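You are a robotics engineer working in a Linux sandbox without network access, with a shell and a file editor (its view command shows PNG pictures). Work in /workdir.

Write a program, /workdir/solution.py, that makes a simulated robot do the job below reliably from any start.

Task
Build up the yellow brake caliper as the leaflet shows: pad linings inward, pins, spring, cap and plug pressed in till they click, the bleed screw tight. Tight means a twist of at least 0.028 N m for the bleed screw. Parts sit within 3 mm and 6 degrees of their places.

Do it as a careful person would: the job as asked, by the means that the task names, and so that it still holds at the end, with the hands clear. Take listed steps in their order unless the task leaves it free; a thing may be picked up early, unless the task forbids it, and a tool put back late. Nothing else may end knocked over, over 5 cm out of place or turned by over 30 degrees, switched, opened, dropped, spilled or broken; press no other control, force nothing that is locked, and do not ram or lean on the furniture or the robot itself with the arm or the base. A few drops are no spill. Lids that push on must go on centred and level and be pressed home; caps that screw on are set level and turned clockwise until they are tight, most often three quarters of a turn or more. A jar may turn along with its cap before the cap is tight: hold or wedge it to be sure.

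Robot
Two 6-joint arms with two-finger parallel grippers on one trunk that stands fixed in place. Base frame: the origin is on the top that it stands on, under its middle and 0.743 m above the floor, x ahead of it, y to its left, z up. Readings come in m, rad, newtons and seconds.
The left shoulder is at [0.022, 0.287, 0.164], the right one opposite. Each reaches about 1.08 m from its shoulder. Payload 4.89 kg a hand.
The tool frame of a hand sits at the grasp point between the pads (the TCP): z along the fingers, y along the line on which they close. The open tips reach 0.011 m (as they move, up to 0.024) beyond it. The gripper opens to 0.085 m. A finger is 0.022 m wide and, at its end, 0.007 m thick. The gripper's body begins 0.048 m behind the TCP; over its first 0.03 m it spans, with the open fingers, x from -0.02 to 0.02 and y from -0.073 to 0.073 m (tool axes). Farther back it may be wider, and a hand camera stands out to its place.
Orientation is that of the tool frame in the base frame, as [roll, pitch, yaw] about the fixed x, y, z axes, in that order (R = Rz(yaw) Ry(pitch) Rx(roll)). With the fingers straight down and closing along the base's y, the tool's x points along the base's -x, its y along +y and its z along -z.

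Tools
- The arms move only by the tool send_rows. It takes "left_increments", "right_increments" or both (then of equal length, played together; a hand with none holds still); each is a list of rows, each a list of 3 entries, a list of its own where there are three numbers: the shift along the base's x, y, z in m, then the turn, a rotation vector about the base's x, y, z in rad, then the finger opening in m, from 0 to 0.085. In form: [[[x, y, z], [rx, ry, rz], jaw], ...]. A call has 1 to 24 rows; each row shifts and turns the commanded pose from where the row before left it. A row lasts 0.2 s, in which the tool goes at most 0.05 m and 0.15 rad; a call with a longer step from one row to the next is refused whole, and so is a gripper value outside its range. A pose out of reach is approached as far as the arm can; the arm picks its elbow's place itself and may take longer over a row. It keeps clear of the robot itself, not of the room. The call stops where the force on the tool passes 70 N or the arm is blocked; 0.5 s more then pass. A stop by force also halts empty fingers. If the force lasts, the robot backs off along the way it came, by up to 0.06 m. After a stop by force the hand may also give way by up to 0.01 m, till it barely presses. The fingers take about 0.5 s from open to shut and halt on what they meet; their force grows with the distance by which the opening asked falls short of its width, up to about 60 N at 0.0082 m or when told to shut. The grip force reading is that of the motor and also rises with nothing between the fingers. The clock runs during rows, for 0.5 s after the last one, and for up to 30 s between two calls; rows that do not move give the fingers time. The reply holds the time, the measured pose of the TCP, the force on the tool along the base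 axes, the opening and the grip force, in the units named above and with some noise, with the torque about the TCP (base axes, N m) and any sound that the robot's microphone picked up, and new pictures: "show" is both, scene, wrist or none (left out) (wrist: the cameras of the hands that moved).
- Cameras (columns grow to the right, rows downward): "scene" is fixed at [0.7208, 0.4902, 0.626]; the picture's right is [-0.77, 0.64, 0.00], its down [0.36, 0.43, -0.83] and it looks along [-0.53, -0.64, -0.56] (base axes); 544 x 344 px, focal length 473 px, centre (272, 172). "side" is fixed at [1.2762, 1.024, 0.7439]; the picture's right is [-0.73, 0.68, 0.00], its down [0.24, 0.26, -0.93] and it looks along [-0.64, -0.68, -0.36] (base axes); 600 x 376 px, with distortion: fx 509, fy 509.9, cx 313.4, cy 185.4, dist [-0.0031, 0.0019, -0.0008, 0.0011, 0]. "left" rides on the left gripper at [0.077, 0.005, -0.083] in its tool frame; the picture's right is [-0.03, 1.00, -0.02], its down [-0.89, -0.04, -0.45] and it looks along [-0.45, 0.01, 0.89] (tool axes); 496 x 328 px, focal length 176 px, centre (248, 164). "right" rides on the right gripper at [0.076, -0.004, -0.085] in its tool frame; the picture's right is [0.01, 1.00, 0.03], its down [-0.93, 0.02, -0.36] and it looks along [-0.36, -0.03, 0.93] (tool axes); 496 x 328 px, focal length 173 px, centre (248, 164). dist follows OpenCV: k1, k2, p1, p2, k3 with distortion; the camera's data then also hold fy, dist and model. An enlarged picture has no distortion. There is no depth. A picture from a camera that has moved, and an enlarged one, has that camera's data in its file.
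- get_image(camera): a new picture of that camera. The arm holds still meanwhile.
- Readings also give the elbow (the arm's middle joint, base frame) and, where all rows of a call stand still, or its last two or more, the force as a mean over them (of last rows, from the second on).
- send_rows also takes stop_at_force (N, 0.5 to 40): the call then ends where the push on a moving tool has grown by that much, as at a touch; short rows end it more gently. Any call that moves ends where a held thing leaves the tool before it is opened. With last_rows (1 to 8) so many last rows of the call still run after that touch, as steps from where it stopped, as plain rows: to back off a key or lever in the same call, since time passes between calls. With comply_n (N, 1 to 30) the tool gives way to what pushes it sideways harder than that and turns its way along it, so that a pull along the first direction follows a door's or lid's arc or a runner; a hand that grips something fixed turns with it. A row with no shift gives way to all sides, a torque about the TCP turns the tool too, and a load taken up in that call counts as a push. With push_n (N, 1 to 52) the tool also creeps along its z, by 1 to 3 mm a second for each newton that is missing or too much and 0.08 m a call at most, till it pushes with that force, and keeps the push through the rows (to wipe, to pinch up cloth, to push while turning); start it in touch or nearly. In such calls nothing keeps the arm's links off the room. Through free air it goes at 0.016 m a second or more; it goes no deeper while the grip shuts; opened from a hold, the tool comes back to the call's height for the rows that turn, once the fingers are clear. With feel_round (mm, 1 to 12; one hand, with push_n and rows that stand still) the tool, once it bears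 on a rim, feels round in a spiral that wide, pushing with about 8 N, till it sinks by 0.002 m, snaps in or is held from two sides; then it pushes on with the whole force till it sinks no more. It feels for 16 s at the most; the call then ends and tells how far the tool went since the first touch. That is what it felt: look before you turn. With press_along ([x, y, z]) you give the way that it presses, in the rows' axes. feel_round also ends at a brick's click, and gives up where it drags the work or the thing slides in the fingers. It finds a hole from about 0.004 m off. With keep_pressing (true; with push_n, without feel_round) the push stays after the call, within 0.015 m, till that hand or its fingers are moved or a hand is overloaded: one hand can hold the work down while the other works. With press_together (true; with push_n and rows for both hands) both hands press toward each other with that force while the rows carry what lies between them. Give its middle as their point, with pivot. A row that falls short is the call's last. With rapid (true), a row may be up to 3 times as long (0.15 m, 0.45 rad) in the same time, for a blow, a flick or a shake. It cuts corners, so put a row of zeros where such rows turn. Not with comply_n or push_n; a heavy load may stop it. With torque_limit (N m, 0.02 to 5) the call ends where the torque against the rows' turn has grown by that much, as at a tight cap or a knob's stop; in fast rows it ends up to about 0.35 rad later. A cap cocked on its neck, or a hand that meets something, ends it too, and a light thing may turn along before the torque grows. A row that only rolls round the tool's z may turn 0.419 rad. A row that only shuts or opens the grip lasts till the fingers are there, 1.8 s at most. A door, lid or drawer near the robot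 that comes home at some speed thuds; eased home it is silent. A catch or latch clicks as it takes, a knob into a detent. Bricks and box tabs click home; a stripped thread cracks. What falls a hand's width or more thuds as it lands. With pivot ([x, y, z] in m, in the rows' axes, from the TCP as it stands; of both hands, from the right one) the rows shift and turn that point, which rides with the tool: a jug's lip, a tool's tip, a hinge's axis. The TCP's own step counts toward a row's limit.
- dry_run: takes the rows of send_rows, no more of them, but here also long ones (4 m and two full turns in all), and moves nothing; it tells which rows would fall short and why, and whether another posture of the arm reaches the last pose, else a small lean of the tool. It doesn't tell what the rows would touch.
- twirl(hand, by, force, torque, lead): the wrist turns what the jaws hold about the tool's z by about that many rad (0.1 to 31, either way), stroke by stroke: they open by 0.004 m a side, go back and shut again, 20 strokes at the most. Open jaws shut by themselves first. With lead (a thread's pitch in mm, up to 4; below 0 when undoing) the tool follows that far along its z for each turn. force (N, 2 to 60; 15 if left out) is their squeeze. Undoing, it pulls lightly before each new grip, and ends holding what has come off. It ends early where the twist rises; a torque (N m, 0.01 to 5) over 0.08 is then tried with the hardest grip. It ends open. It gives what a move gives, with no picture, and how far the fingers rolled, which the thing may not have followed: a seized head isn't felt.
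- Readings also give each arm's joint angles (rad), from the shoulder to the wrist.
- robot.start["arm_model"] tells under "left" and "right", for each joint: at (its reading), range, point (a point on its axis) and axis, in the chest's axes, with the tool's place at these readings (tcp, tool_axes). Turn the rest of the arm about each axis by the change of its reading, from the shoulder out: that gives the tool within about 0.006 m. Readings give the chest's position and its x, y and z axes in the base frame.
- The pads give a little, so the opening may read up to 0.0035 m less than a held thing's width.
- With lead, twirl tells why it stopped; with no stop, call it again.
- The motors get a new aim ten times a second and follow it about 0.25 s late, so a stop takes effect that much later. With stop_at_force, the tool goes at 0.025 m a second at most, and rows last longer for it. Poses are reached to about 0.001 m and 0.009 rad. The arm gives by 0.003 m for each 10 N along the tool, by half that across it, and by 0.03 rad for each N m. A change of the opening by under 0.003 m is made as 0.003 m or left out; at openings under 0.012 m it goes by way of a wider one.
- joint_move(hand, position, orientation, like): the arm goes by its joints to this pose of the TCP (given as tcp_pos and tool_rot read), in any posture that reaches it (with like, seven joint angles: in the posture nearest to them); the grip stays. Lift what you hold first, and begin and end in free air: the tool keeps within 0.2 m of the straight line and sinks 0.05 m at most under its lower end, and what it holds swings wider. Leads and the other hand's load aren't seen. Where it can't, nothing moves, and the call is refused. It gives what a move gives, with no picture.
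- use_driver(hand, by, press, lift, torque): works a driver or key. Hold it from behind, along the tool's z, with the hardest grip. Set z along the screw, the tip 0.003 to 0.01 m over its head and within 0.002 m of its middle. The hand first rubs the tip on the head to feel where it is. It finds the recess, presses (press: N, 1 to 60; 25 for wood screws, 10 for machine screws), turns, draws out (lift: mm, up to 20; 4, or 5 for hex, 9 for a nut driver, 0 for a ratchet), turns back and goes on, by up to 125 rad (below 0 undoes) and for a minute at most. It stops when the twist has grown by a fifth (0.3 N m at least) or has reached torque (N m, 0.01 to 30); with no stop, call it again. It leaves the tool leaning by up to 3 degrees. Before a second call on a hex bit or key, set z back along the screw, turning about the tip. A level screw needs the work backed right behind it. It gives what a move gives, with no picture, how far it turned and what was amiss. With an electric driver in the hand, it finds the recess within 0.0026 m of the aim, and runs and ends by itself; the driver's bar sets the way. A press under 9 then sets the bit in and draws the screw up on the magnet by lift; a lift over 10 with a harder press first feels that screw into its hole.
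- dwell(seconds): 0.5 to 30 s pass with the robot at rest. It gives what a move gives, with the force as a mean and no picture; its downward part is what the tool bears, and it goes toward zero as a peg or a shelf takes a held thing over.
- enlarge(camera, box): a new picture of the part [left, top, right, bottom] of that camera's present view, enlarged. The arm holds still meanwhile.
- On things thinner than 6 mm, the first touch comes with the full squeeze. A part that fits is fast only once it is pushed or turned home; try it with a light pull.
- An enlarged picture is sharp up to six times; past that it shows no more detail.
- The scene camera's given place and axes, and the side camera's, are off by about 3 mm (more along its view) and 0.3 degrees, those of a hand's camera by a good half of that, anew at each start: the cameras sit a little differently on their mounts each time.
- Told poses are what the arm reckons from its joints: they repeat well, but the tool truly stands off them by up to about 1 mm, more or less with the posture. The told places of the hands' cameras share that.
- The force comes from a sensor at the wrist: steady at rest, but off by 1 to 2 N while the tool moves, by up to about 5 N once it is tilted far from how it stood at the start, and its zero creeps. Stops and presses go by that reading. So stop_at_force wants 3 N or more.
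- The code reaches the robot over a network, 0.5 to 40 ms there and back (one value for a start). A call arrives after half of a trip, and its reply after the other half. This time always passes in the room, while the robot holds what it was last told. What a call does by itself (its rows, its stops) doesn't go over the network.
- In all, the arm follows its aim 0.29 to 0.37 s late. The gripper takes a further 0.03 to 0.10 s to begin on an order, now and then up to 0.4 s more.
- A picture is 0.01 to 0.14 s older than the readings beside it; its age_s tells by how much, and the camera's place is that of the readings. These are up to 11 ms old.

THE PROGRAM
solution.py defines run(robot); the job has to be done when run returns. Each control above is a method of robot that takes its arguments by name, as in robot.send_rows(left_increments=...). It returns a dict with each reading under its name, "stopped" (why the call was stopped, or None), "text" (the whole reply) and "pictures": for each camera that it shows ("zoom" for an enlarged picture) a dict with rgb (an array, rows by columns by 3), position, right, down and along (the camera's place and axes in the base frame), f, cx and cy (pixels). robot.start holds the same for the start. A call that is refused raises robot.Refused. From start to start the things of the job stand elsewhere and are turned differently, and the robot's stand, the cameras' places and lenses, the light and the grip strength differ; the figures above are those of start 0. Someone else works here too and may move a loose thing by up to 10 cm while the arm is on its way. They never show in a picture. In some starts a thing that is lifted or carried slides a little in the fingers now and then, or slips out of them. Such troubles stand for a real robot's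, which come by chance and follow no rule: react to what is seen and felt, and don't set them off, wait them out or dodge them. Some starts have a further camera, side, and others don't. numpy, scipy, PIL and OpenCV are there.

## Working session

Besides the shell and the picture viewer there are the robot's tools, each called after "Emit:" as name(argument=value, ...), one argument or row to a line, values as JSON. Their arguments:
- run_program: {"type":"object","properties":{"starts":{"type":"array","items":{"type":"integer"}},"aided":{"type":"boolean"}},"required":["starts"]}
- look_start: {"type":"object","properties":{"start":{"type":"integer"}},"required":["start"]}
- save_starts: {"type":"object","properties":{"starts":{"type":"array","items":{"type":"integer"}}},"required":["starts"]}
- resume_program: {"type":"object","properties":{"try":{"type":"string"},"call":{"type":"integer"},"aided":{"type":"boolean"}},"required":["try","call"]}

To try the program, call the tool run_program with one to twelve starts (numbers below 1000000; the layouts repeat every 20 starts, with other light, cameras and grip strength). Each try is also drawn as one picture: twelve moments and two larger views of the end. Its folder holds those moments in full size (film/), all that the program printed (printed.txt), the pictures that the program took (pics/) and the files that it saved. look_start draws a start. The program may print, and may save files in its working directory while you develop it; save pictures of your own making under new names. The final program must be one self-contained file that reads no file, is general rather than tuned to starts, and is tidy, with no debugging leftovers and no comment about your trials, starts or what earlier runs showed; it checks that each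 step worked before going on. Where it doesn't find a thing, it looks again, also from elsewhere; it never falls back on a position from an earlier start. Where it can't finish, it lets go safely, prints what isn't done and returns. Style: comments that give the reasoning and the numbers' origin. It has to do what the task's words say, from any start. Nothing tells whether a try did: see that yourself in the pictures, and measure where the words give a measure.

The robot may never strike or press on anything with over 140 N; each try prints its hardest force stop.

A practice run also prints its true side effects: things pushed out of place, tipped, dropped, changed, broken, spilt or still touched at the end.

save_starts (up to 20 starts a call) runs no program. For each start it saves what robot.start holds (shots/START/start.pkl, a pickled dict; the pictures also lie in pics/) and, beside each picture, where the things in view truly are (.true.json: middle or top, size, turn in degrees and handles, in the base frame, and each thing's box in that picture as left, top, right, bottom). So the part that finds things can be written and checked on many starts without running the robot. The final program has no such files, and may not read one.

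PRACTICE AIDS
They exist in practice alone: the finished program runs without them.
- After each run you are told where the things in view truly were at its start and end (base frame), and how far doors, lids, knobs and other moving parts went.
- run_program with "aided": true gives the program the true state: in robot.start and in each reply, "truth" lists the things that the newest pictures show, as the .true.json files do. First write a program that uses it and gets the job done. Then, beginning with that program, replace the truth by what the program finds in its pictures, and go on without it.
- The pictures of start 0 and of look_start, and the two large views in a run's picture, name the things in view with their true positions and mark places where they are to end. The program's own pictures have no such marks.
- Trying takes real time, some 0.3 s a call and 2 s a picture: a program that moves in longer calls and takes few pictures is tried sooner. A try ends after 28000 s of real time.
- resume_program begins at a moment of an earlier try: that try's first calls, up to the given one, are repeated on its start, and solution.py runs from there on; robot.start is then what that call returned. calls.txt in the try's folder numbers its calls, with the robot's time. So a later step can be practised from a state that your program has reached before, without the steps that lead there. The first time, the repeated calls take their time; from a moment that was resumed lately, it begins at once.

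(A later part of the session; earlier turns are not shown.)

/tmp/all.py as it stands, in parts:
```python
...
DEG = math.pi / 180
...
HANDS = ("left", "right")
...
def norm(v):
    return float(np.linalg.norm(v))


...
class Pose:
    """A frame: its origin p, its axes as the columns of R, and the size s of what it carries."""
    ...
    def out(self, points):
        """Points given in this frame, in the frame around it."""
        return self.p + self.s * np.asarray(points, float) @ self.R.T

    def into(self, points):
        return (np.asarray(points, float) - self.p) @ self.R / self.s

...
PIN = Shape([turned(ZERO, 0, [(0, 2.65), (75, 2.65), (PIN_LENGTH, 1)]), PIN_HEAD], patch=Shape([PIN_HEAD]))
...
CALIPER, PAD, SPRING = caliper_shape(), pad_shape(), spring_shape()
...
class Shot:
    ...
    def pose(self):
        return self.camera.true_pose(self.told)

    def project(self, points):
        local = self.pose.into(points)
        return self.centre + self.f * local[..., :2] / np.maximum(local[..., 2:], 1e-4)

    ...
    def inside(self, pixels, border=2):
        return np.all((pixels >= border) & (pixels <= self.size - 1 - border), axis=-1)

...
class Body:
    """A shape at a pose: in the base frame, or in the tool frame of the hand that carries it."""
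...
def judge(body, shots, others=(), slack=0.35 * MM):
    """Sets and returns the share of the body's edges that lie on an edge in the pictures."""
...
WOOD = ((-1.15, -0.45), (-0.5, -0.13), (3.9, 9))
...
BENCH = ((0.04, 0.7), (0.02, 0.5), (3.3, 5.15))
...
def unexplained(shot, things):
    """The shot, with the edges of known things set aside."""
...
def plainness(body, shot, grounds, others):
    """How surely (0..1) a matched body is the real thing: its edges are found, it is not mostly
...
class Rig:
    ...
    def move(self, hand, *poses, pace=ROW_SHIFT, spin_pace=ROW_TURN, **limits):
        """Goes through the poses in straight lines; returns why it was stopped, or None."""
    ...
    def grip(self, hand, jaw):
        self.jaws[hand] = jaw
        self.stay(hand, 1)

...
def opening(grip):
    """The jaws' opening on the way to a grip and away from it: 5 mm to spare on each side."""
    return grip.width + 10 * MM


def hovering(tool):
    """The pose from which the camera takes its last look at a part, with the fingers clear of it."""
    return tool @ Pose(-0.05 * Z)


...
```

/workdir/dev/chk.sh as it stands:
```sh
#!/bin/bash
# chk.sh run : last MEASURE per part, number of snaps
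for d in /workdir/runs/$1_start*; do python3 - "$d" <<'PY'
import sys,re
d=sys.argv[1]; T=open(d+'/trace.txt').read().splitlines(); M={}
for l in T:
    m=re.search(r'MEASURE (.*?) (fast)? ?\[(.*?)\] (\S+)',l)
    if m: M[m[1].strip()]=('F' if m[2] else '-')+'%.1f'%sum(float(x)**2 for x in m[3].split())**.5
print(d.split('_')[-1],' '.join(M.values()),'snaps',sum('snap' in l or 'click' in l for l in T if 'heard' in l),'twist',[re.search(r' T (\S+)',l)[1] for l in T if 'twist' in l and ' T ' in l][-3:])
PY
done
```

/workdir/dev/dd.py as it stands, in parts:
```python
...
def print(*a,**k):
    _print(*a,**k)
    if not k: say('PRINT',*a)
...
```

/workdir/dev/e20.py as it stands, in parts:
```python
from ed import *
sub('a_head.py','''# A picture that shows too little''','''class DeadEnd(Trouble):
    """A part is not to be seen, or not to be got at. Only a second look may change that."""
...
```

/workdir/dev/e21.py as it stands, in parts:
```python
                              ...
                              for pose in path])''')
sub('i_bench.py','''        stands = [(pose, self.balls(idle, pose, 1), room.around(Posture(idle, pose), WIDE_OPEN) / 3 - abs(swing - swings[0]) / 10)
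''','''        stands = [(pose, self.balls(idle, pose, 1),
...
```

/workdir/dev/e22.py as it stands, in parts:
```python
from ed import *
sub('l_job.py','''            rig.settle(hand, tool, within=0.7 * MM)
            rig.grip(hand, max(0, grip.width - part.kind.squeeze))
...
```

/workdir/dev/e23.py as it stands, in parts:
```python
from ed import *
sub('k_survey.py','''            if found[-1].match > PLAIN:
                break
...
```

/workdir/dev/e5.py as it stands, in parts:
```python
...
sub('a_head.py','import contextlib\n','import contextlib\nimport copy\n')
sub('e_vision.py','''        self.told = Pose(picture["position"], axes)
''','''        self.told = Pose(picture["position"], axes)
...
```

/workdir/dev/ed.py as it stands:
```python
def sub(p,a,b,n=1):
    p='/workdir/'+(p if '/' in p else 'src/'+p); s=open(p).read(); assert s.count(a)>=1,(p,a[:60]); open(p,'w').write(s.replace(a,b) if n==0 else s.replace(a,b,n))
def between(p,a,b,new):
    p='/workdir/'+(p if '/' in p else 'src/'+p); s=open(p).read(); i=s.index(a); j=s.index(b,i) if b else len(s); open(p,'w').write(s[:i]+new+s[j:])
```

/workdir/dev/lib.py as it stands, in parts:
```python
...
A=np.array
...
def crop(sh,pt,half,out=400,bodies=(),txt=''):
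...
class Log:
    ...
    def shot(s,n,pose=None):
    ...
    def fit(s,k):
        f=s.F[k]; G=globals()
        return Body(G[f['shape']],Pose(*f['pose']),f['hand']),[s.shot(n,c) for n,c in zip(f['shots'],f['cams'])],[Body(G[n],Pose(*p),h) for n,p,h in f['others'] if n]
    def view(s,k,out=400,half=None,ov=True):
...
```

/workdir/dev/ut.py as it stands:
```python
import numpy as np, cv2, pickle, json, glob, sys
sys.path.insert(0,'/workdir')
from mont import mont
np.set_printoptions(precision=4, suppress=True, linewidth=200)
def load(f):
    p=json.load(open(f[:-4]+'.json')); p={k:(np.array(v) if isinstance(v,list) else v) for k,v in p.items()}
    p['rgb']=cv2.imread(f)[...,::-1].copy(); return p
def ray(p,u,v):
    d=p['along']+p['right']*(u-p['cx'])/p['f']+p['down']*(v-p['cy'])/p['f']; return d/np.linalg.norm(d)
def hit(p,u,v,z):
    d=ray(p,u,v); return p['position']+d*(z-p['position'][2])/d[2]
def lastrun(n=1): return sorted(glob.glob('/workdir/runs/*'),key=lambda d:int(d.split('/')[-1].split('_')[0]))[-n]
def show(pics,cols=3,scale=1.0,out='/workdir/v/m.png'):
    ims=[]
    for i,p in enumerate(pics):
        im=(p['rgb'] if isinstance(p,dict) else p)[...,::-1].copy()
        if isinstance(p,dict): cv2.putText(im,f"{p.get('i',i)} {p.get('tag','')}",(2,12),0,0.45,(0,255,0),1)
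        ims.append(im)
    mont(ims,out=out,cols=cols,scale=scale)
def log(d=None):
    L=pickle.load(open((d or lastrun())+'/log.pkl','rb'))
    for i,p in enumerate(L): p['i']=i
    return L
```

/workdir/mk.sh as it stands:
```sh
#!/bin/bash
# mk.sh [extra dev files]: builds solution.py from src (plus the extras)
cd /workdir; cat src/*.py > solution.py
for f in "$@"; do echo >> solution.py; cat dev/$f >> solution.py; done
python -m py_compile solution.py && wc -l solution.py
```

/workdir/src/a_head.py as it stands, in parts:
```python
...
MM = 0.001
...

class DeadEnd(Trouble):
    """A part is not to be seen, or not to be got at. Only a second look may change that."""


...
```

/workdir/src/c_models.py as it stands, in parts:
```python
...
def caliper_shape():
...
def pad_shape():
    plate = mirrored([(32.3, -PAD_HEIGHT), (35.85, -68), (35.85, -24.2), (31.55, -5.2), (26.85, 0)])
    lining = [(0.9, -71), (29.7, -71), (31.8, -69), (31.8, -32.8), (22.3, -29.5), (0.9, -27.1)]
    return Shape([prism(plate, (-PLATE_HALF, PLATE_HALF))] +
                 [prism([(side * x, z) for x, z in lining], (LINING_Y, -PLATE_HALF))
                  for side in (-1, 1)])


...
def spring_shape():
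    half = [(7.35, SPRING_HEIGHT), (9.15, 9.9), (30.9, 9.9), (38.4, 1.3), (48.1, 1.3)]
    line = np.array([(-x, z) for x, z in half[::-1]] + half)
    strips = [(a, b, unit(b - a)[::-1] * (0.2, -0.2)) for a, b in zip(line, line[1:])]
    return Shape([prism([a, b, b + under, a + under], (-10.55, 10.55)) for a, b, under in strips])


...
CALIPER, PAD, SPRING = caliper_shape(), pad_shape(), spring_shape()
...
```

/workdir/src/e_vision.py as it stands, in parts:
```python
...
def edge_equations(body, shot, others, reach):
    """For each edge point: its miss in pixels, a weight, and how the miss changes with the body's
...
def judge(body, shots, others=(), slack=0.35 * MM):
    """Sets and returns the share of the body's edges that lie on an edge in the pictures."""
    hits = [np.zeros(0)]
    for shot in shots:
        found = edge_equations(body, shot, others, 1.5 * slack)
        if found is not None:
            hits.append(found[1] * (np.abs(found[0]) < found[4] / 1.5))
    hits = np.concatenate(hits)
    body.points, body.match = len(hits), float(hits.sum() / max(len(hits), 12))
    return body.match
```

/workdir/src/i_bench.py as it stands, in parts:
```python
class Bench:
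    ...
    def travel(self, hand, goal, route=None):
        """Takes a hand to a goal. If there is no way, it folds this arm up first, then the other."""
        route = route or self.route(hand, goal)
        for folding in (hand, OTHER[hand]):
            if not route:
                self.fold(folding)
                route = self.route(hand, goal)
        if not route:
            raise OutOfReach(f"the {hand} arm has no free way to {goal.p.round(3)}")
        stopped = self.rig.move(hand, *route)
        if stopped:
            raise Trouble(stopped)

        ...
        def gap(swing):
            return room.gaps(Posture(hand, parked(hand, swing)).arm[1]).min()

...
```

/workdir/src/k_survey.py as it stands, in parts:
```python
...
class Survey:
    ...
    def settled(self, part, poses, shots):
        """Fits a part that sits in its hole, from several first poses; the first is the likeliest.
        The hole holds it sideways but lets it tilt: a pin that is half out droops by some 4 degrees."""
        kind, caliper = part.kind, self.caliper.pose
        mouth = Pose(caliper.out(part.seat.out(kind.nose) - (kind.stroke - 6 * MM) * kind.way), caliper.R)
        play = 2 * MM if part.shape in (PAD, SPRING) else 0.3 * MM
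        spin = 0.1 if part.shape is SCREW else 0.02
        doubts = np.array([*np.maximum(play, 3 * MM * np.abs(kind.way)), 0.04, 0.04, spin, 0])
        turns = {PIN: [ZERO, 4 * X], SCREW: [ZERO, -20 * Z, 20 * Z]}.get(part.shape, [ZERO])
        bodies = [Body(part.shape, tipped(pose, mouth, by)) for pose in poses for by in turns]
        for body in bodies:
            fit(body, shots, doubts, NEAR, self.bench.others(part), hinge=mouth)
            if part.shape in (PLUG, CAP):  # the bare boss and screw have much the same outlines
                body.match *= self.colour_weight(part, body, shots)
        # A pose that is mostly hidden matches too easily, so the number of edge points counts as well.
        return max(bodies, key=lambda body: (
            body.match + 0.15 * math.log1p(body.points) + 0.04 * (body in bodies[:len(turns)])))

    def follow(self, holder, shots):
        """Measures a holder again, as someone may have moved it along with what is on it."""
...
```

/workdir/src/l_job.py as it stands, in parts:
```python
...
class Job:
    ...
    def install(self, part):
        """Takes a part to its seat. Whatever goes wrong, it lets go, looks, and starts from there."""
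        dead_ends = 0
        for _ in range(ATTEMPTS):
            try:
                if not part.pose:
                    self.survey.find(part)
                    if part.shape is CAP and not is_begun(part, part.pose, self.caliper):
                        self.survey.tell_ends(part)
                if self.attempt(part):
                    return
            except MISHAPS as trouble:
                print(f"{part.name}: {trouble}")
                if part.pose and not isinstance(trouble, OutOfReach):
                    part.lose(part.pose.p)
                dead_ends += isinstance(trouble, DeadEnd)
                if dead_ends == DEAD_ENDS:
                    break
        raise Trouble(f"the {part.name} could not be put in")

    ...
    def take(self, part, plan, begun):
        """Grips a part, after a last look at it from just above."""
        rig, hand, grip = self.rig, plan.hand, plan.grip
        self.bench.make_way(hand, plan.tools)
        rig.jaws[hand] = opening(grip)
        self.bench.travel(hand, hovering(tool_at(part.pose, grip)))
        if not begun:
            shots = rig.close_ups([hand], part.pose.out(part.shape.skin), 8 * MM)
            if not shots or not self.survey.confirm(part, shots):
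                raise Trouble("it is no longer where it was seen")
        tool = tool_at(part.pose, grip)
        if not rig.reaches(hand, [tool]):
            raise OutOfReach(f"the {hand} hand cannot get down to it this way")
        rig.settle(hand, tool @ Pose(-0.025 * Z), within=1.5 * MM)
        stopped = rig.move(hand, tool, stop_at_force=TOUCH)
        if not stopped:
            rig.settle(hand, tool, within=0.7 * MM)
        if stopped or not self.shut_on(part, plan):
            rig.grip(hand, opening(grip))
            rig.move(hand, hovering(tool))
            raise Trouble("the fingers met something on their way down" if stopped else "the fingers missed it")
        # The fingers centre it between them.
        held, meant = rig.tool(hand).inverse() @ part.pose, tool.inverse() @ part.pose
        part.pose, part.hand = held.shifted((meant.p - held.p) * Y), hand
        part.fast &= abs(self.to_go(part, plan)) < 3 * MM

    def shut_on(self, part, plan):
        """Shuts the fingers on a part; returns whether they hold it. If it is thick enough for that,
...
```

```bash
cd /workdir && ./mk.sh; dev/chk.sh 053; T=runs/053_start233/trace.txt; awk '/PLAN spring/{c++} c>=1' $T | grep -v " way \|fit#.*\(lambda\|match_among\|follow\|as_fallen\)" | head -42 | cut -c1-175; echo; for T in runs/053_start239/trace.txt runs/049_start206/trace.txt; do grep -B9 "fingers missed" $T | grep "PLAN\|shut_on\|attempt take l 1\|attempt take r 1\|match_among" | cut -c1-150; done
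```

```text
2316 solution.py
start222 -1.7 -0.5 F0.9 F1.0 F0.1 F0.1 F0.1 F0.4 snaps 5 twist ['0.17', '0.17', '0.17']
start223 -0.9 -0.7 F0.4 F0.2 F0.1 F0.2 F0.1 F0.9 snaps 5 twist ['0.21', '0.2', '0.2']
start224 -0.9 -0.7 F0.3 F0.3 F0.1 F0.0 F0.1 F0.7 snaps 5 twist ['0.12', '0.12', '0.12']
start226 -1.2 -0.5 F1.1 F0.2 F0.1 F0.3 F0.2 F0.5 snaps 5 twist ['0.21', '0.21', '0.21']
start227 -0.3 -0.4 F0.5 F0.2 F0.1 F0.1 F0.1 F0.8 snaps 5 twist ['0.13', '0.13', '0.13']
start228 -0.2 -0.9 F0.4 F0.3 F0.1 F0.0 F0.2 F0.4 snaps 5 twist ['0.17', '0.16', '0.15']
start230 -1.0 -1.3 F0.6 F0.4 F0.0 F0.1 F0.0 F0.4 snaps 5 twist ['0.26', '0.25', '0.26']
start233 -0.9 -0.7 F0.2 F0.5 snaps 2 twist []
start237 -0.1 -0.5 F0.3 F0.2 F0.1 F0.0 F0.1 F0.3 snaps 5 twist ['0.15', '0.14', '0.15']
start239 -1.6 -1.3 F0.3 F1.5 F0.3 F0.3 F0.3 F0.6 snaps 5 twist ['0.2', '0.19', '0.2']
 272.2 PLAN spring left   lean 0 cost 0.00 short 0.000 [[0.29, 0.33, 0.03, 0.06], [0.99, 0.35, 0.12, 0.91]]
 290.0 take travel l 11  [336.1, 197.2, 81.0] F [-0.1, 0.3, 0.4] gap 27.6 0.0 
 291.3 take settle l 2  [336.5, 197.0, 55.1] F [-0.3, 0.1, 0.1] gap 27.6 0.0 
 293.0 attempt take l 1 {'stop_at_force': 7.0} [336.2, 197.8, 30.6] F [0.0, 0.3, 0.0] gap 27.6 0.0 
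 293.9 take settle l 1  [337.1, 196.9, 29.4] F [0.1, 0.4, 0.0] gap 27.6 0.1 
 294.8 take settle l 1  [336.1, 196.6, 30.3] F [-0.1, 0.3, -0.3] gap 27.6 0.0 
 295.6 take settle l 1  [336.1, 196.7, 30.3] F [-0.1, 0.5, -0.4] gap 27.6 0.0 
 296.5 take settle l 1  [337.1, 197.6, 30.4] F [-0.5, 0.3, -0.2] gap 27.6 0.1 
 297.6 shut_on grip l 1  [337.1, 197.6, 30.3] F [-0.3, 0.3, -0.2] gap 13.6 0.1 
 298.7 take grip l 1  [337.1, 197.6, 30.3] F [-0.3, 0.4, -0.2] gap 27.6 0.0 
 299.8 attempt take l 2  [335.9, 197.5, 80.7] F [-0.3, 0.2, -0.7] gap 27.6 0.1 
 299.8 PRINT spring: the fingers missed it
 301.9 go_over travel l 5  [371.8, 197.3, 184.1] F [-0.2, 0.5, -0.8] gap 27.6 0.1 
 320.4 go_over travel l 6  [500.0, 131.4, 182.5] F [-0.7, 0.6, -0.5] gap 27.6 0.0 
 322.9 go_over travel l 7  [392.2, 182.1, 183.9] F [0.3, 0.5, -0.5] gap 27.6 0.0 
 322.9 PLAN spring left   lean 0 cost 0.12 short 0.000 [[0.36, 0.43, 0.03, 0.11], [1.0, 0.35, 0.12, 0.92]]
 330.8 take travel l 10  [402.7, 147.0, 81.0] F [-0.1, 0.4, 0.6] gap 27.6 0.0 
 332.1 take settle l 2  [407.5, 146.3, 55.2] F [-0.1, 0.6, 0.7] gap 27.6 0.1 
 333.8 attempt take l 1 {'stop_at_force': 7.0} [412.6, 144.5, 30.9] F [-0.2, 0.5, 0.0] gap 27.6 0.0 
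 334.7 take settle l 1  [413.8, 144.7, 30.8] F [-0.5, 0.7, -0.1] gap 27.6 0.0 
 335.5 take settle l 1  [412.4, 145.6, 30.6] F [-0.1, 0.6, -0.1] gap 27.6 0.0 
 336.4 take settle l 1  [412.9, 144.4, 30.7] F [-0.2, 0.7, -0.3] gap 27.6 0.2 
 337.5 shut_on grip l 1  [412.4, 144.4, 31.5] F [-0.2, 0.9, -0.2] gap 17.0 22.5 
 338.6 shut_on grip l 1  [412.4, 144.4, 31.4] F [-0.2, 0.9, -0.2] gap 17.0 74.2 
 340.2 carry_in lift l 5  [412.8, 144.5, 66.3] F [-0.3, 0.7, -0.8] gap 17.0 73.7 
 342.5 travel fold l 24  [485.8, 148.7, 95.0] F [-0.3, 0.7, -0.5] gap 6.8 0.2 {'stopped': 'stopped in row 5 (left hand): the held thing left the tool; the commanded pose is no
 348.2 carry_in travel l 24  [136.2, 55.2, 196.2] F [-0.3, 1.0, 0.4] gap 6.8 0.0 
 349.3 carry_in travel l 2  [135.3, 55.3, 168.2] F [0.1, 0.5, 0.5] gap 6.8 0.0 
 350.6 attempt carry_in l 1 {'stop_at_force': 7.0} [136.4, 55.2, 151.7] F [-0.7, 0.5, 0.1] gap 6.8 0.1 
 350.6  fit#413 close_look CALIPER [139.3, 54.4, -6.5] [-0.1, 0.0, -94.6] s0.998 d[-0.2, -0.2, 0.0] m0.81 n723 ['le86']
 350.6  fit#414 close_look CALIPER [139.8, 54.7, -6.2] [-0.1, 0.0, -94.6] s0.998 d[0.5, 0.3, 0.3] m0.61 n1322 ['sc87']
 350.6  fit#415 close_look CALIPER [139.5, 54.8, -6.2] [-0.1, 0.0, -94.6] s0.998 d[0.3, 0.4, 0.3] m0.62 n1087 ['si88']
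 352.1 let_go grip l 1  [136.5, 55.2, 151.7] F [-0.4, 0.6, 0.2] gap 27.6 0.0 
 353.6 put_away let_go l 4  [125.4, 56.5, 200.3] F [-0.8, 0.9, -0.9] gap 27.6 0.0 
 353.6 PRINT spring: it slipped out of the fingers
 355.6 go_over travel l 4  [176.3, 54.7, 184.0] F [-0.7, 0.4, 0.0] gap 27.6 0.0 
 355.6  fit#417 close_look CALIPER [139.7, 54.4, -6.4] [-0.1, 0.0, -94.6] s0.998 d[0.4, 0.0, 0.1] m0.75 n1621 ['le90']
 355.6  fit#418 close_look CALIPER [139.9, 54.7, -6.1] [-0.1, 0.0, -94.6] s0.998 d[0.2, 0.3, 0.2] m0.62 n1869 ['sc91']
 355.6  fit#419 close_look CALIPER [139.3, 54.9, -5.8] [-0.1, 0.0, -94.6] s0.998 d[-0.4, 0.5, 0.6] m0.72 n2141 ['si92']
 355.6  fit#420 settled SPRING [141.0, 54.3, 87.0] [-1.2, -0.2, -94.2] s0.998 d[1.1, -0.1, 1.8] m0.14 n2702 ['le90', 'sc91', 'si92']
 355.6  fit#421 settled SPRING [140.8, 54.6, 87.6] [-1.1, 0.1, -94.4] s0.998 d[0.9, 0.1, -2.6] m0.15 n2704 ['le90', 'sc91', 'si92']
 386.1 make_way travel l 24  [-27.8, 157.4, 547.2] F [-0.1, 0.1, -0.3] gap 27.6 0.0 

 248.4 PLAN second pin left begun  lean 3 cost 1.06 short 0.032 [[1.24, 0.38, 0.11, -2.03], [1.16, 0.38, 0.11, -2.09]]
 254.0 attempt take l 1 {'stop_at_force': 7.0} [55.7, 18.7, 105.8] F [0.2, 0.5, 0.1] gap 14.8 0.0 
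 255.8 shut_on grip l 1  [55.5, 18.6, 107.0] F [0.4, 0.4, 0.2] gap 9.2 71.0 
 465.6 PLAN second pin left begun  lean 5 cost 1.06 short 0.032 [[1.23, 0.38, 0.11, -2.04], [1.17, 0.38, 0.11, -2.09]]
 475.4 attempt take l 1 {'stop_at_force': 7.0} [60.4, 17.7, 105.7] F [0.2, -0.2, 0.2] gap 14.4 0.2 
 476.4 shut_on grip l 1  [60.4, 17.7, 105.7] F [0.5, 0.2, 0.3] gap 9.2 70.4 
 741.8 attempt take r 1 {'stop_at_force': 7.0} [60.6, 17.5, 105.0] F [-0.2, -0.5, 0.2] gap 14.8 0.1 
 743.0 shut_on grip r 1  [60.6, 17.6, 105.1] F [-0.2, -0.2, 0.4] gap 9.2 71.5 
 380.5  fit#480 match_among SPRING [194.3, 229.6, -6.7] [0.0, -0.0, 86.9] s1.042 d[-0.1, 0.2, -0.0] m0.95 n1335 ['ri85']
 380.5  fit#481 match_among SPRING [194.3, 229.6, -6.7] [0.0, -0.0, 86.9] s1.042 d[-0.1, 0.2, -0.0] m0.95 n1335 ['ri85']
 383.5 attempt take r 1 {'stop_at_force': 7.0} [195.1, 229.5, 30.3] F [0.2, -0.9, 0.5] gap 27.3 0.1 
 386.3 shut_on grip r 1  [193.8, 229.6, 31.2] F [0.6, -0.7, 1.0] gap 14.0 0.1 
```

```bash
cd /workdir && T=runs/053_start239/trace.txt; awk '/PLAN second pin/{c++} c>=1' $T | grep -v " way \|fit#\|settle" | head -24 | cut -c1-165; echo ...;  awk '/PLAN second pin/{c++} c==1' $T | grep "settled PIN" | sed 's/.*settled PIN//' | sort -t m -k2 -r | head -6 | cut -c1-130; grep "PLAN second\|MEASURE second\|MEASURE first\|PLAN first" $T | cut -c1-100; T=runs/053_start233/trace.txt; grep -A6 "^ 340.2" $T | grep "way\|DRY" | cut -c1-260; grep "LEAFLET" $T | cut -c1-110 | tail -2
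```

```text
 212.8 PLAN second pin left   lean 0 cost 1.40 short 0.049 [[1.23, 0.56, 0.05, -2.54], [1.16, 0.38, 0.11, -2.09]]
 220.0 take travel l 10  [126.5, -155.4, 95.8] F [0.0, 0.7, 0.1] gap 15.5 0.0 
 222.7 attempt take l 1 {'stop_at_force': 7.0} [117.7, -149.4, 46.5] F [0.5, 0.0, 0.2] gap 15.5 0.2 
 224.6 shut_on grip l 1  [118.8, -149.1, 46.4] F [0.2, 0.6, 0.2] gap 5.6 68.5 
 226.2 carry_in lift l 5  [119.0, -148.9, 80.6] F [0.4, 0.1, 0.4] gap 5.6 68.3 
 231.3 carry_in travel l 21  [56.5, 17.9, 144.5] F [0.3, 1.0, 0.2] gap 5.6 67.9 
 232.6 attempt carry_in l 1 {'stop_at_force': 7.0} [56.4, 17.8, 128.2] F [0.2, 1.0, 0.4] gap 5.6 68.3 
 234.2 attempt carry_in l 1 {'stop_at_force': 7.0} [56.4, 17.9, 118.3] F [-0.7, 3.0, 0.7] gap 5.6 68.6 {'stopped': "stopped in row 1 (left hand): the force on the to
 235.3 attempt carry_in l 1 {'stop_at_force': 7.0} [53.5, 18.3, 128.8] F [0.4, 0.9, -0.2] gap 5.6 68.5 
 236.8 attempt carry_in l 1 {'stop_at_force': 7.0} [52.2, 18.8, 112.5] F [-0.2, 0.5, 0.3] gap 5.6 68.8 
 240.3 slide tare l 2  [52.6, 19.1, 112.5] F [0.3, 0.3, -0.4] gap 5.6 68.2 
 241.9 carry_in slide l 8 {'stop_at_force': 13.0} [69.0, 16.8, 111.7] F [13.9, 0.8, -4.1] gap 5.6 68.4 {'stopped': "stopped in row 5 (left hand): the force on the to
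 243.5 carry_in slide l 5 {'stop_at_force': 13.0} [85.1, 13.8, 110.6] F [-0.6, 0.1, 0.0] gap 5.6 68.4 
 244.3 slide is_threaded l 1  [84.9, 14.7, 110.4] F [-0.2, -15.1, -5.2] gap 5.6 67.9 
 245.1 slide is_threaded l 1  [84.8, 13.9, 110.7] F [-0.1, 0.1, -2.6] gap 5.6 68.8 
 245.9 attempt press l 1  [87.4, 12.9, 110.6] F [0.0, 0.9, -0.4] gap 5.6 68.8 
 246.9 let_go grip l 1  [87.4, 12.8, 110.5] F [-0.1, 0.5, 0.2] gap 14.8 0.3 
 248.4 attempt let_go l 4  [98.1, 12.7, 159.7] F [-0.2, 0.8, -0.5] gap 14.8 0.0 
 248.4 MEASURE second pin  [ -1.8 -64.6  -4. ] 3.0
 248.4 PLAN second pin left begun  lean 3 cost 1.06 short 0.032 [[1.24, 0.38, 0.11, -2.03], [1.16, 0.38, 0.11, -2.09]]
 251.4 take travel l 3  [64.1, 17.2, 156.6] F [0.1, 0.3, 0.3] gap 14.8 0.0 
 254.0 attempt take l 1 {'stop_at_force': 7.0} [55.7, 18.7, 105.8] F [0.2, 0.5, 0.1] gap 14.8 0.0 
 255.8 shut_on grip l 1  [55.5, 18.6, 107.0] F [0.4, 0.4, 0.2] gap 9.2 71.0 
 256.8 take grip l 1  [55.6, 18.6, 106.9] F [0.4, 0.3, 0.1] gap 14.4 0.1 
...
 [36.5, 21.4, 88.4] [0.1, -3.0, -7.7] s0.986 d[0.3, 0.6, -0.3] m0.65 n37 ['le67']
 [50.5, 18.5, 88.4] [0.1, -3.9, -6.8] s0.986 d[-0.3, 0.5, -0.0] m0.50 n64 ['le67']
 [36.3, 21.2, 93.4] [-0.1, 1.0, -7.5] s0.986 d[0.1, 0.3, -0.1] m0.49 n39 ['le67']
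 [26.3, 21.0, 96.5] [-0.1, 3.1, -6.5] s0.986 d[0.0, 0.4, -0.0] m0.47 n37 ['le67']
 [26.2, 20.8, 91.0] [-0.0, -0.8, -6.4] s0.986 d[0.0, 0.1, 0.0] m0.46 n37 ['le67']
 [51.2, 18.1, 92.4] [-0.0, 0.3, -6.5] s0.986 d[0.5, 0.1, 0.1] m0.45 n68 ['le67']
 139.3 PLAN first pin left   lean 0 cost 1.38 short 0.052 [[1.3, 0.59, 0.04, -2.48], [1.11, 0.34, 0.
 192.8 MEASURE first pin  [ -0.2 -51.2  -5.4] 5.4
 192.8 PLAN first pin left begun  lean 5 cost 0.22 short 0.000 [[1.23, 0.33, 0.1, -2.03], [1.09, 0.3
 212.8 MEASURE first pin fast [-0.1  0.   0.3] 0.1
 212.8 PLAN second pin left   lean 0 cost 1.40 short 0.049 [[1.23, 0.56, 0.05, -2.54], [1.16, 0.38, 
 248.4 MEASURE second pin  [ -1.8 -64.6  -4. ] 3.0
 248.4 PLAN second pin left begun  lean 3 cost 1.06 short 0.032 [[1.24, 0.38, 0.11, -2.03], [1.16, 0
 465.6 PLAN second pin left begun  lean 5 cost 1.06 short 0.032 [[1.23, 0.38, 0.11, -2.04], [1.17, 0
 728.0 PLAN second pin right begun  lean 5 cost 1.06 short 0.032 [[1.26, 0.42, 0.11, -1.76], [1.19, 
 749.6 PLAN second pin right begun  lean 1 cost 1.16 short 0.033 [[1.26, 0.41, 0.11, -1.77], [1.19, 
 782.8 MEASURE second pin  [ -0.  -21.8  -0.8] 1.3
 782.8 PLAN second pin right begun  lean 1 cost 0.12 short 0.000 [[1.24, 0.41, 0.11, -1.79], [1.19, 
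 797.1 MEASURE second pin fast [-0.3 -0.9 -1.2] 4.4
 340.2  way left [0.36 0.43 0.07 0.11] [1.   0.35 0.17 0.92] None
 340.2  way left [0.36 0.43 0.07 0.11] [ 0.3   0.27  0.6  -1.5 ] room [0.74 1.  ] top 0.60 n 24
 342.5  way left [ 0.3   0.49  0.1  -0.03] [1.   0.35 0.17 0.92] room [1. 1.] top 0.33 n 26
  11.6  fit#14 right_way_round LEAFLET [403.9, -132.8, -6.4] [0.0, -0.0, 105.6] s0.949 d[0.9, 2.2, 0.7] m0.43 
  11.6  fit#15 right_way_round LEAFLET [403.1, -135.2, -7.2] [0.0, -0.0, -74.5] s0.957 d[0.0, -0.1, -0.1] m0.9
```

```bash
cd /workdir/dev && cat > t57.py <<'E'
from lib import *
L=Log('053_start233')
R=[(f['match'],k) for k,f in enumerate(L.F) if f['shape']=='SPRING' and k>420 and norm(Pose(*f['pose']).out(SPRING.middle)-(0.536,0.121,0.003))<0.04]
print(len(R)); ims=[]
for m,k in sorted(R)[::-1][:6]:
    P=Pose(*L.F[k]['pose']); print(k,round(m,2),L.F[k]['caller'],P.p.round(3),round(P.lean/DEG),round(P.yaw/DEG),L.F[k]['shots'],round(L.S[L.F[k]['shots'][0]]['read']['clock']))
if R: ims=L.view(max(R)[1],400,0.08)
for n in range(88,len(L.S)):
    if len(ims)>=4: break
    if L.S[n]['cam'] in HANDS:
        sh=L.shot(n); p=A([0.536,0.121,0.003])
        if sh.pose.into(p)[2]>0 and sh.inside(sh.project(p),20): ims.append(crop(sh,p,0.1,400,txt=str(n)))
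show(ims,4)
E
python t57.py; grep PRINT ../runs/053_start233/trace.txt | cut -c1-80
```

```text
58
946 0.53 match_among [0.523 0.126 0.004] 90 65 [136] 600
947 0.51 match_among [0.523 0.127 0.004] 90 64 [136] 600
987 0.47 <lambda> [0.525 0.127 0.   ] 78 65 [139, 140] 624
988 0.45 <lambda> [0.525 0.127 0.007] 74 66 [139, 140] 624
1000 0.43 <lambda> [0.523 0.127 0.007] 93 65 [139, 140] 624
994 0.43 <lambda> [0.525 0.126 0.002] 78 63 [139, 140] 624
 299.8 PRINT spring: the fingers missed it
 353.6 PRINT spring: it slipped out of the fingers
1010.4 PRINT spring: it was not found
1727.6 PRINT spring: neither hand has room to take it
2372.6 PRINT spring: neither hand has room to take it
2372.6 PRINT Stopped: the spring could not be put in. Not fitted: spring, bleed 
2388.3 PRINT real 2976 s, cpu 1508, 409 pictures, 274 MB
```

View /workdir/v/m.png

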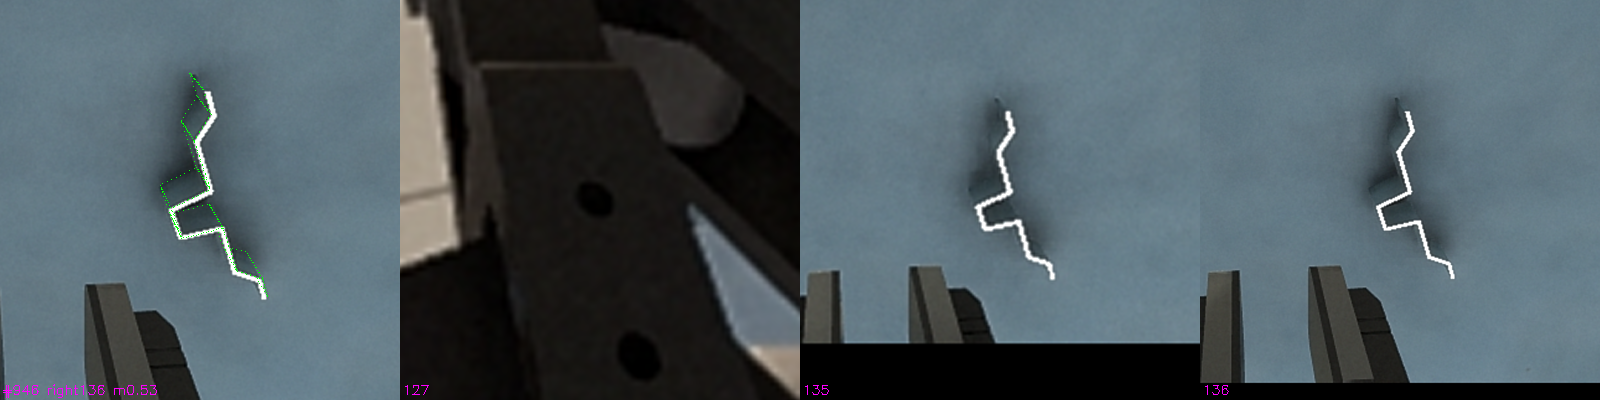

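```bash
cd /workdir && grep -n "^def spring_shape" -A14 src/c_models.py | cut -d- -f2-; grep -n "SPRING" src/c_models.py | cut -c1-140; grep -h -A24 "^def plainness" src/*.py; grep -h -A24 "^def outline" src/*.py; cd dev; cat > t58.py <<'E'
from lib import *
L=Log('053_start233')
for k,f in enumerate(L.F):
    if f['shape']=='SPRING' and f['caller']=='as_fallen' and norm(Pose(*f['pose']).out(SPRING.middle)-(0.536,0.121,0.003))<0.04:
        b,shots,o=L.fit(k); b.match=f['match']; shots=[unexplained(s,o) for s in shots]
        print(k,round(b.match,2),[round(plainness(b,s,[BENCH,WOOD],o),2) for s in shots])
E
python t58.py
```

```text
79:def spring_shape():
    half = [(7.35, SPRING_HEIGHT), (9.15, 9.9), (30.9, 9.9), (38.4, 1.3), (48.1, 1.3)]
    line = np.array([(-x, z) for x, z in half[::-1]] + half)
    strips = [(a, b, unit(b - a)[::-1] * (0.2, -0.2)) for a, b in zip(line, line[1:])]
    return Shape([prism([a, b, b + under, a + under], (-10.55, 10.55)) for a, b, under in strips])


def leaflet_shape():
    """Origin under the middle; the printed board leans back by 30 degrees, towards +y."""
    board = prism([(-95, 0), (-92, 0), (58, 261.5), (56, 262.5)], (-207, 207))
    ribs = [prism([(-90, 2), (79, 2), (8, 174)], (x - 1, x + 1)) for x in (-124, 124)]
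    base = box((-92, 95), (-207, 207), (0, 2))
    return Shape([solid[:, [1, 0, 2]] for solid in (board, base)],
                 blinds=[rib[:, [1, 0, 2]] for rib in ribs])

76:SPRING_HEIGHT = 26.2
80:    half = [(7.35, SPRING_HEIGHT), (9.15, 9.9), (30.9, 9.9), (38.4, 1.3), (48.1, 1.3)]
112:CALIPER, PAD, SPRING = caliper_shape(), pad_shape(), spring_shape()
def plainness(body, shot, grounds, others):
    """How surely (0..1) a matched body is the real thing: its edges are found, it is not mostly
    hidden, and the colour of what it is meant to lie on shows around it."""
    shown = len(outline(body, shot, others)[0]) / max(len(outline(body, shot)[0]), 1)
    rim = cv2.convexHull(shot.project(body.pose.out(body.shape.corners)).astype(np.float32))[:, 0]
    margin = 5 * MM * shot.scale(body.pose.p)
    around = np.vstack([np.linspace(a, b, 1 + int(norm(b - a))) + margin * unit(b - a)[::-1] * (-1, 1)
                        for a, b in zip(rim, np.roll(rim, 1, 0))])
    on_ground = sum(sample(colour_field(shot, ground), around).mean() for ground in grounds)
    return body.match * min(1, shown / 0.7) * min(1, 0.6 + 0.5 * on_ground)


def grid_step(shape):
    """The step of a search for a shape: small enough for a fit to reach it from the nearest place."""
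    return 1.3 * MM + shape.radius / 55


def sweep(shape, poses, shots, reach, others=(), colour=None):
    """Slides each pose over a level grid, so far each way. Returns for each one its best score and
    place, the best first."""
    step = grid_step(shape)
    line = step * np.arange(-round(reach / step), round(reach / step) + 1)
    results = []
    for pose in poses:
        shifts = box(line, line, [0])
def outline(body, shot, others=(), spacing=3.0):
    """The body's visible edge points: in space, in the picture, and the edges' normals there."""
    pose = body.pose_in(shot)
    points, ways = body.shape.edges(pose.into(shot.pose.p), spacing / shot.scale(pose.out(body.shape.middle)))
    points, ways = pose.out(points), ways @ pose.R.T
    keep = shot.shows(points, others, body)
    points, ways = points[keep], ways[keep]
    pixels = shot.project(points)
    along = unit(shot.project(points + 1e-4 * ways) - pixels)
    return points, pixels, along[:, ::-1] * (1, -1)


def nearest_edges(shot, pixels, normals, reach):
    """Along each normal, the offset in pixels of the likeliest edge, and how clear it is (0..1)."""
    step = max(0.5, reach / 12)
    blur = 0.7 if step < 0.9 else 1.4 if step < 2 else 2.8
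    image, grain = shot.smooth(blur)
    count = math.ceil(reach / step) + 2
    offsets = np.arange(-count, count + 1) * step
    along = normals[:, None, ::-1] * (2 * blur, -2 * blur)
    line = pixels[:, None] + offsets[:, None] * normals[:, None]
    before, on, after = (sample(image, line + side * along) for side in (-1, 0, 1))
    profile = (before + on + after) / 3
    slope = np.linalg.norm(profile[:, 2:] - profile[:, :-2], axis=2) / (2 * step)
    # An edge that crosses ours, or mere texture, changes along ours as well.
1023 0.41 [0.41, 0.41]
```

```bash
cd /workdir/dev && python - <<'E'
from ed import *
sub('c_models.py','def spring_shape():\n','def spring_shape(ys):\n')
sub('c_models.py','a + under], (-10.55, 10.55))','a + under], ys)')
sub('c_models.py','CALIPER, PAD, SPRING = caliper_shape(), pad_shape(), spring_shape()\n','CALIPER, PAD = caliper_shape(), pad_shape()\nSPRING, SPRING_RIM = spring_shape((-10.55, 10.55)), spring_shape((10.35, 10.55))\n')
E
cat > t59.py <<'E'
from lib import *
import re
for d in ['053_start233']+[os.path.basename(x) for x in sorted(glob.glob('/workdir/runs/04[78]_*'))]:
    try: L=Log(d)
    except Exception: continue
    out=[]
    for k,f in enumerate(L.F):
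        P=Pose(*f['pose'])
        if f['shape']=='SPRING' and f['caller']=='as_fallen' and P.R[2,1]>0.9:
            b,shots,o=L.fit(k); shots=[unexplained(s,o) for s in shots]; r=Body(SPRING_RIM,b.pose)
            out.append('%.2f/%.2f'%(f['match'],judge(r,shots,o)))
    if out: print(d,*out)
E
python t59.py
```

```text
053_start233 0.06/0.06 0.41/0.68 0.10/0.06 0.06/0.04 0.06/0.01 0.29/0.00 0.68/0.36 0.08/0.14 0.08/0.10 0.04/0.01 0.04/0.03 0.53/0.49 0.15/0.09 0.05/0.05 0.07/0.04 0.01/0.01
047_start71 0.12/0.23 0.42/0.32 0.07/0.05 0.04/0.02 0.10/0.16 0.05/0.09 0.03/0.01
048_start68 0.07/0.05 0.17/0.04 0.03/0.03 0.11/0.17
048_start75 0.48/0.75 0.51/0.89 0.47/0.73 0.37/0.74 0.43/0.77 0.53/0.97 0.45/0.77 0.39/0.57 0.11/0.09 0.33/0.25 0.43/0.64 0.04/0.05 0.07/0.09 0.04/0.01 0.03/0.04 0.63/0.95 0.57/0.76 0.62/0.93 0.63/0.92 0.53/0.81 0.52/0.74 0.63/0.94 0.03/0.03 0.02/0.01 0.07/0.04 0.64/0.96 0.62/0.94 0.48/0.74 0.45/0.56 0.53/0.25 0.62/0.90 0.01/0.01 0.05/0.03 0.62/0.95 0.61/0.93 0.61/0.90 0.51/0.74 0.01/0.02 0.62/0.95 0.08/0.07 0.01/0.00 0.01/0.01 0.06/0.02
```

```bash
cd /workdir/dev && python - <<'E'
from ed import *
sub('e_vision.py','''    """Sets and returns the share of the body's edges that lie on an edge in the pictures."""
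    hits = [np.zeros(0)]
    for shot in shots:
        found = edge_equations(body, shot, others, 1.5 * slack)
''','''    """Sets and returns the share of the body's edges that lie on an edge in the pictures. Where the
    spring lies on its side, its walls look like the bench and only its upper rim counts."""
    hits, on_side = [np.zeros(0)], body.shape is SPRING and not body.hand and body.pose.R[2, 1] > 0.8
    for shot in shots:
        found = edge_equations(Body(SPRING_RIM, body.pose) if on_side else body, shot, others, 1.5 * slack)
''')
sub('i_bench.py','''                self.rig.move(hand, *route)
                return
''','''                self.travel(hand, pose, route)
                return
''')
sub('k_survey.py','''        # A pose that is mostly hidden matches too easily, so the number of edge points counts as well.
        return max(bodies, key=lambda body: (
            body.match + 0.15 * math.log1p(body.points) + 0.04 * (body in bodies[:len(turns)])))
''','''        # A pose that is mostly hidden matches too easily, so the number of edge points counts as well.
        # The likeliest is ahead by what chance can make of so few points.
        return max(bodies, key=lambda body: body.match + 0.15 * math.log1p(body.points) +
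                   (body in bodies[:len(turns)]) * max(0.04, 1 / math.sqrt(20 + body.points)))
''')
sub('a_head.py','''class DeadEnd(Trouble):''','''class Misjudged(Trouble):
    """A part sits otherwise than it seemed to. Its pose has been put right by what was felt."""


class DeadEnd(Trouble):''')
sub('l_job.py','not isinstance(trouble, OutOfReach):\n                    part.lose','not isinstance(trouble, (OutOfReach, Misjudged)):\n                    part.lose')
sub('l_job.py','''        if stopped or not self.shut_on(part, plan):
            rig.grip(hand, opening(grip))
            rig.move(hand, hovering(tool))
''','''        if stopped or not self.shut_on(part, plan):
            felt = rig.gap(hand)
            rig.grip(hand, opening(grip))
            rig.move(hand, hovering(tool))
            if begun and part.shape is PIN and not stopped and felt > 3 * MM:
                part.pose = part.pose @ Pose(math.copysign(0.01, felt - grip.width) * X)
                raise Misjudged("the fingers met its head for its shank, or its shank for its head")
''')
E
cd ..; sed "s/^_ONLY=.*/_ONLY=('back pad','front pad','first pin','second pin','spring'); _DROP=('spring',)/" dev/drop.py > dev/drop1.py; ./mk.sh debug.py; python dev/lint.py; awk 'length>120' src/*.py
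```

```text
2393 solution.py
undefined []
unused [] []
```

Emit:
run_program(
  starts=[233,239,207,259,253,246],
)

```text
start 233: the program ran to its end; ended at 581 s after 446 calls; force stops 0; side effects: none; picture: runs/054_start233/film.png
truly, at the start (base frame, m): caliper pad middle [0.17, 0.236, 0.042], turned 77.0 degrees; caliper pad middle [0.235, 0.222, 0.042], turned 77.0 degrees; pad pin middle [0.127, -0.155, 0.024], turned -126.0 degrees; pad pin middle [0.1, -0.194, 0.024], turned -126.0 degrees; pad spring middle [0.337, 0.197, 0.006], turned -103.0 degrees; dust cap middle [0.041, -0.194, 0.019], turned 105.0 degrees; inlet plug middle [0.083, -0.3, 0.014], turned 51.0 degrees; leaflet middle [0.404, -0.134, 0.117], turned -74.0 degrees; brake cleaner can middle [0.629, 0.516, 0.093], turned -87.0 degrees
truly, at the end (base frame, m): caliper pad middle [0.12, 0.057, 0.061], turned 85.0 degrees; caliper pad middle [0.158, 0.053, 0.061], turned -94.0 degrees; pad pin middle [0.135, 0.078, 0.088], turned -95.0 degrees; pad pin middle [0.132, 0.032, 0.088], turned -95.0 degrees; pad spring middle [0.14, 0.055, 0.098], turned -94.0 degrees; bleed screw middle [0.179, -0.002, 0.099], turned -62.0 degrees; dust cap middle [0.179, -0.002, 0.111], turned 115.0 degrees; inlet plug middle [0.188, 0.104, 0.096], turned 82.0 degrees
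real 578 s, cpu 78, 106 pictures, 226 MB

start 239: the program ran to its end; ended at 510 s after 443 calls; force stops 0; side effects: none; picture: runs/054_start239/film.png
truly, at the start (base frame, m): caliper pad middle [0.123, 0.279, 0.046], turned 81.0 degrees; caliper pad middle [0.189, 0.269, 0.046], turned 81.0 degrees; pad pin middle [0.115, -0.146, 0.028], turned -126.0 degrees; pad pin middle [0.088, -0.185, 0.028], turned -126.0 degrees; pad spring middle [0.263, 0.106, 0.01], turned -94.0 degrees; dust cap middle [0.031, -0.193, 0.023], turned 76.0 degrees; inlet plug middle [0.072, -0.29, 0.018], turned 130.0 degrees; leaflet middle [0.423, -0.178, 0.131], turned -110.0 degrees; brake cleaner can middle [0.643, 0.477, 0.111], turned -88.0 degrees
truly, at the end (base frame, m): caliper pad middle [0.159, 0.028, 0.065], turned -96.0 degrees; caliper pad middle [0.122, 0.031, 0.065], turned 83.0 degrees; pad pin middle [0.114, -0.148, 0.028], turned -125.0 degrees; pad pin middle [0.137, 0.053, 0.092], turned -96.0 degrees; pad spring middle [0.263, 0.106, 0.01], turned -94.0 degrees; dust cap middle [0.031, -0.193, 0.023], turned 76.0 degrees; inlet plug middle [0.071, -0.29, 0.018], turned 130.0 degrees
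first pin: it snags on its way in
first pin: it snags on its way in
Stopped: the first pin could not be put in. Not fitted: first pin, second pin, spring, bleed screw, inlet plug, dust cap
real 508 s, cpu 67, 93 pictures, 213 MB

start 207: the program ran to its end; ended at 522 s after 412 calls; force stops 0; side effects: none; picture: runs/054_start207/film.png
truly, at the start (base frame, m): caliper pad middle [0.51, -0.216, 0.042], turned 116.0 degrees; caliper pad middle [0.449, -0.246, 0.042], turned 116.0 degrees; pad pin middle [0.307, 0.135, 0.024], turned 126.0 degrees; pad pin middle [0.278, 0.174, 0.024], turned 126.0 degrees; pad spring middle [0.313, -0.215, 0.005], turned 114.0 degrees; bleed screw middle [0.21, 0.183, 0.016], turned -77.0 degrees; dust cap middle [0.265, 0.249, 0.019], turned -33.0 degrees; inlet plug middle [0.181, 0.222, 0.013], turned -127.0 degrees; leaflet middle [0.175, -0.267, 0.121], turned 125.0 degrees; pad rack middle [0.48, -0.231, 0.006], turned 116.0 degrees
truly, at the end (base frame, m): caliper pad middle [0.329, -0.04, 0.061], turned 131.0 degrees; caliper pad middle [0.358, -0.016, 0.061], turned -50.0 degrees; pad pin middle [0.362, -0.042, 0.089], turned 131.0 degrees; pad pin middle [0.332, -0.007, 0.089], turned 130.0 degrees; pad spring middle [0.343, -0.028, 0.099], turned 131.0 degrees; bleed screw middle [0.273, -0.016, 0.1], turned -93.0 degrees; dust cap middle [0.273, -0.016, 0.112], turned -53.0 degrees; inlet plug middle [0.344, -0.099, 0.097], turned -153.0 degrees
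real 521 s, cpu 67, 104 pictures, 231 MB

start 259: the program ran to its end; ended at 613 s after 494 calls; force stops 0; side effects: none; picture: runs/054_start259/film.png
truly, at the start (base frame, m): caliper pad middle [0.123, 0.279, 0.046], turned 81.0 degrees; caliper pad middle [0.189, 0.269, 0.046], turned 81.0 degrees; pad pin middle [0.115, -0.146, 0.028], turned -126.0 degrees; pad pin middle [0.088, -0.185, 0.028], turned -126.0 degrees; pad spring middle [0.263, 0.106, 0.01], turned -94.0 degrees; bleed screw middle [0.099, -0.251, 0.021], turned -116.0 degrees; dust cap middle [0.031, -0.193, 0.023], turned 76.0 degrees; inlet plug middle [0.072, -0.29, 0.018], turned 130.0 degrees; leaflet middle [0.423, -0.178, 0.131], turned -110.0 degrees; brake cleaner can middle [0.643, 0.477, 0.111], turned -88.0 degrees
truly, at the end (base frame, m): caliper pad middle [0.122, 0.032, 0.065], turned 83.0 degrees; caliper pad middle [0.158, 0.028, 0.065], turned -97.0 degrees; pad pin middle [0.137, 0.053, 0.092], turned -97.0 degrees; pad pin middle [0.132, 0.008, 0.092], turned -96.0 degrees; pad spring middle [0.14, 0.03, 0.101], turned -96.0 degrees; bleed screw middle [0.178, -0.027, 0.102], turned 89.0 degrees; dust cap middle [0.178, -0.027, 0.114], turned 87.0 degrees; inlet plug middle [0.189, 0.078, 0.1], turned 159.0 degrees
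real 603 s, cpu 77, 102 pictures, 223 MB

start 253: the program ran to its end; ended at 671 s after 549 calls; force stops 0; side effects: none; picture: runs/054_start253/film.png
truly, at the start (base frame, m): caliper pad middle [0.17, 0.236, 0.042], turned 77.0 degrees; caliper pad middle [0.235, 0.222, 0.042], turned 77.0 degrees; pad pin middle [0.127, -0.155, 0.024], turned -126.0 degrees; pad pin middle [0.1, -0.194, 0.024], turned -126.0 degrees; pad spring middle [0.337, 0.197, 0.006], turned -103.0 degrees; bleed screw middle [0.111, -0.261, 0.016], turned -93.0 degrees; dust cap middle [0.041, -0.194, 0.019], turned 105.0 degrees; leaflet middle [0.404, -0.134, 0.117], turned -74.0 degrees; brake cleaner can middle [0.629, 0.516, 0.093], turned -87.0 degrees
truly, at the end (base frame, m): caliper pad middle [0.12, 0.056, 0.061], turned 85.0 degrees; caliper pad middle [0.159, 0.053, 0.061], turned -94.0 degrees; pad pin middle [0.135, 0.078, 0.088], turned -95.0 degrees; pad pin middle [0.132, 0.032, 0.088], turned -95.0 degrees; pad spring middle [0.14, 0.055, 0.098], turned -95.0 degrees; bleed screw middle [0.179, -0.002, 0.099], turned -61.0 degrees; dust cap middle [0.179, -0.002, 0.111], turned 130.0 degrees; inlet plug middle [0.188, 0.104, 0.096], turned 82.0 degrees
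second pin: the fingers met something on their way down
second pin: the fingers met something on their way down
inlet plug: the left hand cannot get down to it this way
real 649 s, cpu 82, 147 pictures, 224 MB

start 246: the program ran to its end; ended at 936 s after 854 calls; force stops 0; side effects: none; picture: runs/054_start246/film.png
truly, at the start (base frame, m): caliper pad middle [0.054, 0.135, 0.044], turned 90.0 degrees; caliper pad middle [0.123, 0.135, 0.044], turned 90.0 degrees; pad pin middle [0.221, -0.234, 0.025], turned -83.0 degrees; pad pin middle [0.227, -0.283, 0.025], turned -83.0 degrees; pad spring middle [0.194, 0.23, 0.006], turned -93.0 degrees; bleed screw middle [0.284, -0.326, 0.017], turned -40.0 degrees; dust cap middle [0.198, -0.328, 0.02], turned -157.0 degrees; inlet plug middle [0.29, -0.376, 0.015], turned -92.0 degrees; brake cleaner can middle [0.564, 0.404, 0.108], turned -78.0 degrees; leaflet middle [0.44, -0.158, 0.129], turned -90.0 degrees; small parts block middle [0.236, -0.307, 0.009], turned -83.0 degrees
truly, at the end (base frame, m): caliper pad middle [0.154, -0.052, 0.064], turned -91.0 degrees; caliper pad middle [0.114, -0.052, 0.064], turned 89.0 degrees; pad pin middle [0.129, -0.028, 0.092], turned -91.0 degrees; pad pin middle [0.128, -0.076, 0.092], turned -91.0 degrees; pad spring middle [0.194, 0.23, 0.006], turned -93.0 degrees; bleed screw middle [0.284, -0.326, 0.017], turned -40.0 degrees; dust cap middle [0.198, -0.328, 0.02], turned -157.0 degrees; inlet plug middle [0.29, -0.376, 0.015], turned -92.0 degrees
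first pin: the fingers met its head for its shank, or its shank for its head
first pin: the fingers met its head for its shank, or its shank for its head
first pin: the fingers met its head for its shank, or its shank for its head
first pin: the fingers met its head for its shank, or its shank for its head
first pin: the fingers missed it
Stopped: the second pin could not be put in. Not fitted: second pin, spring, bleed screw, inlet plug, dust cap
real 910 s, cpu 117, 132 pictures, 219 MB
```

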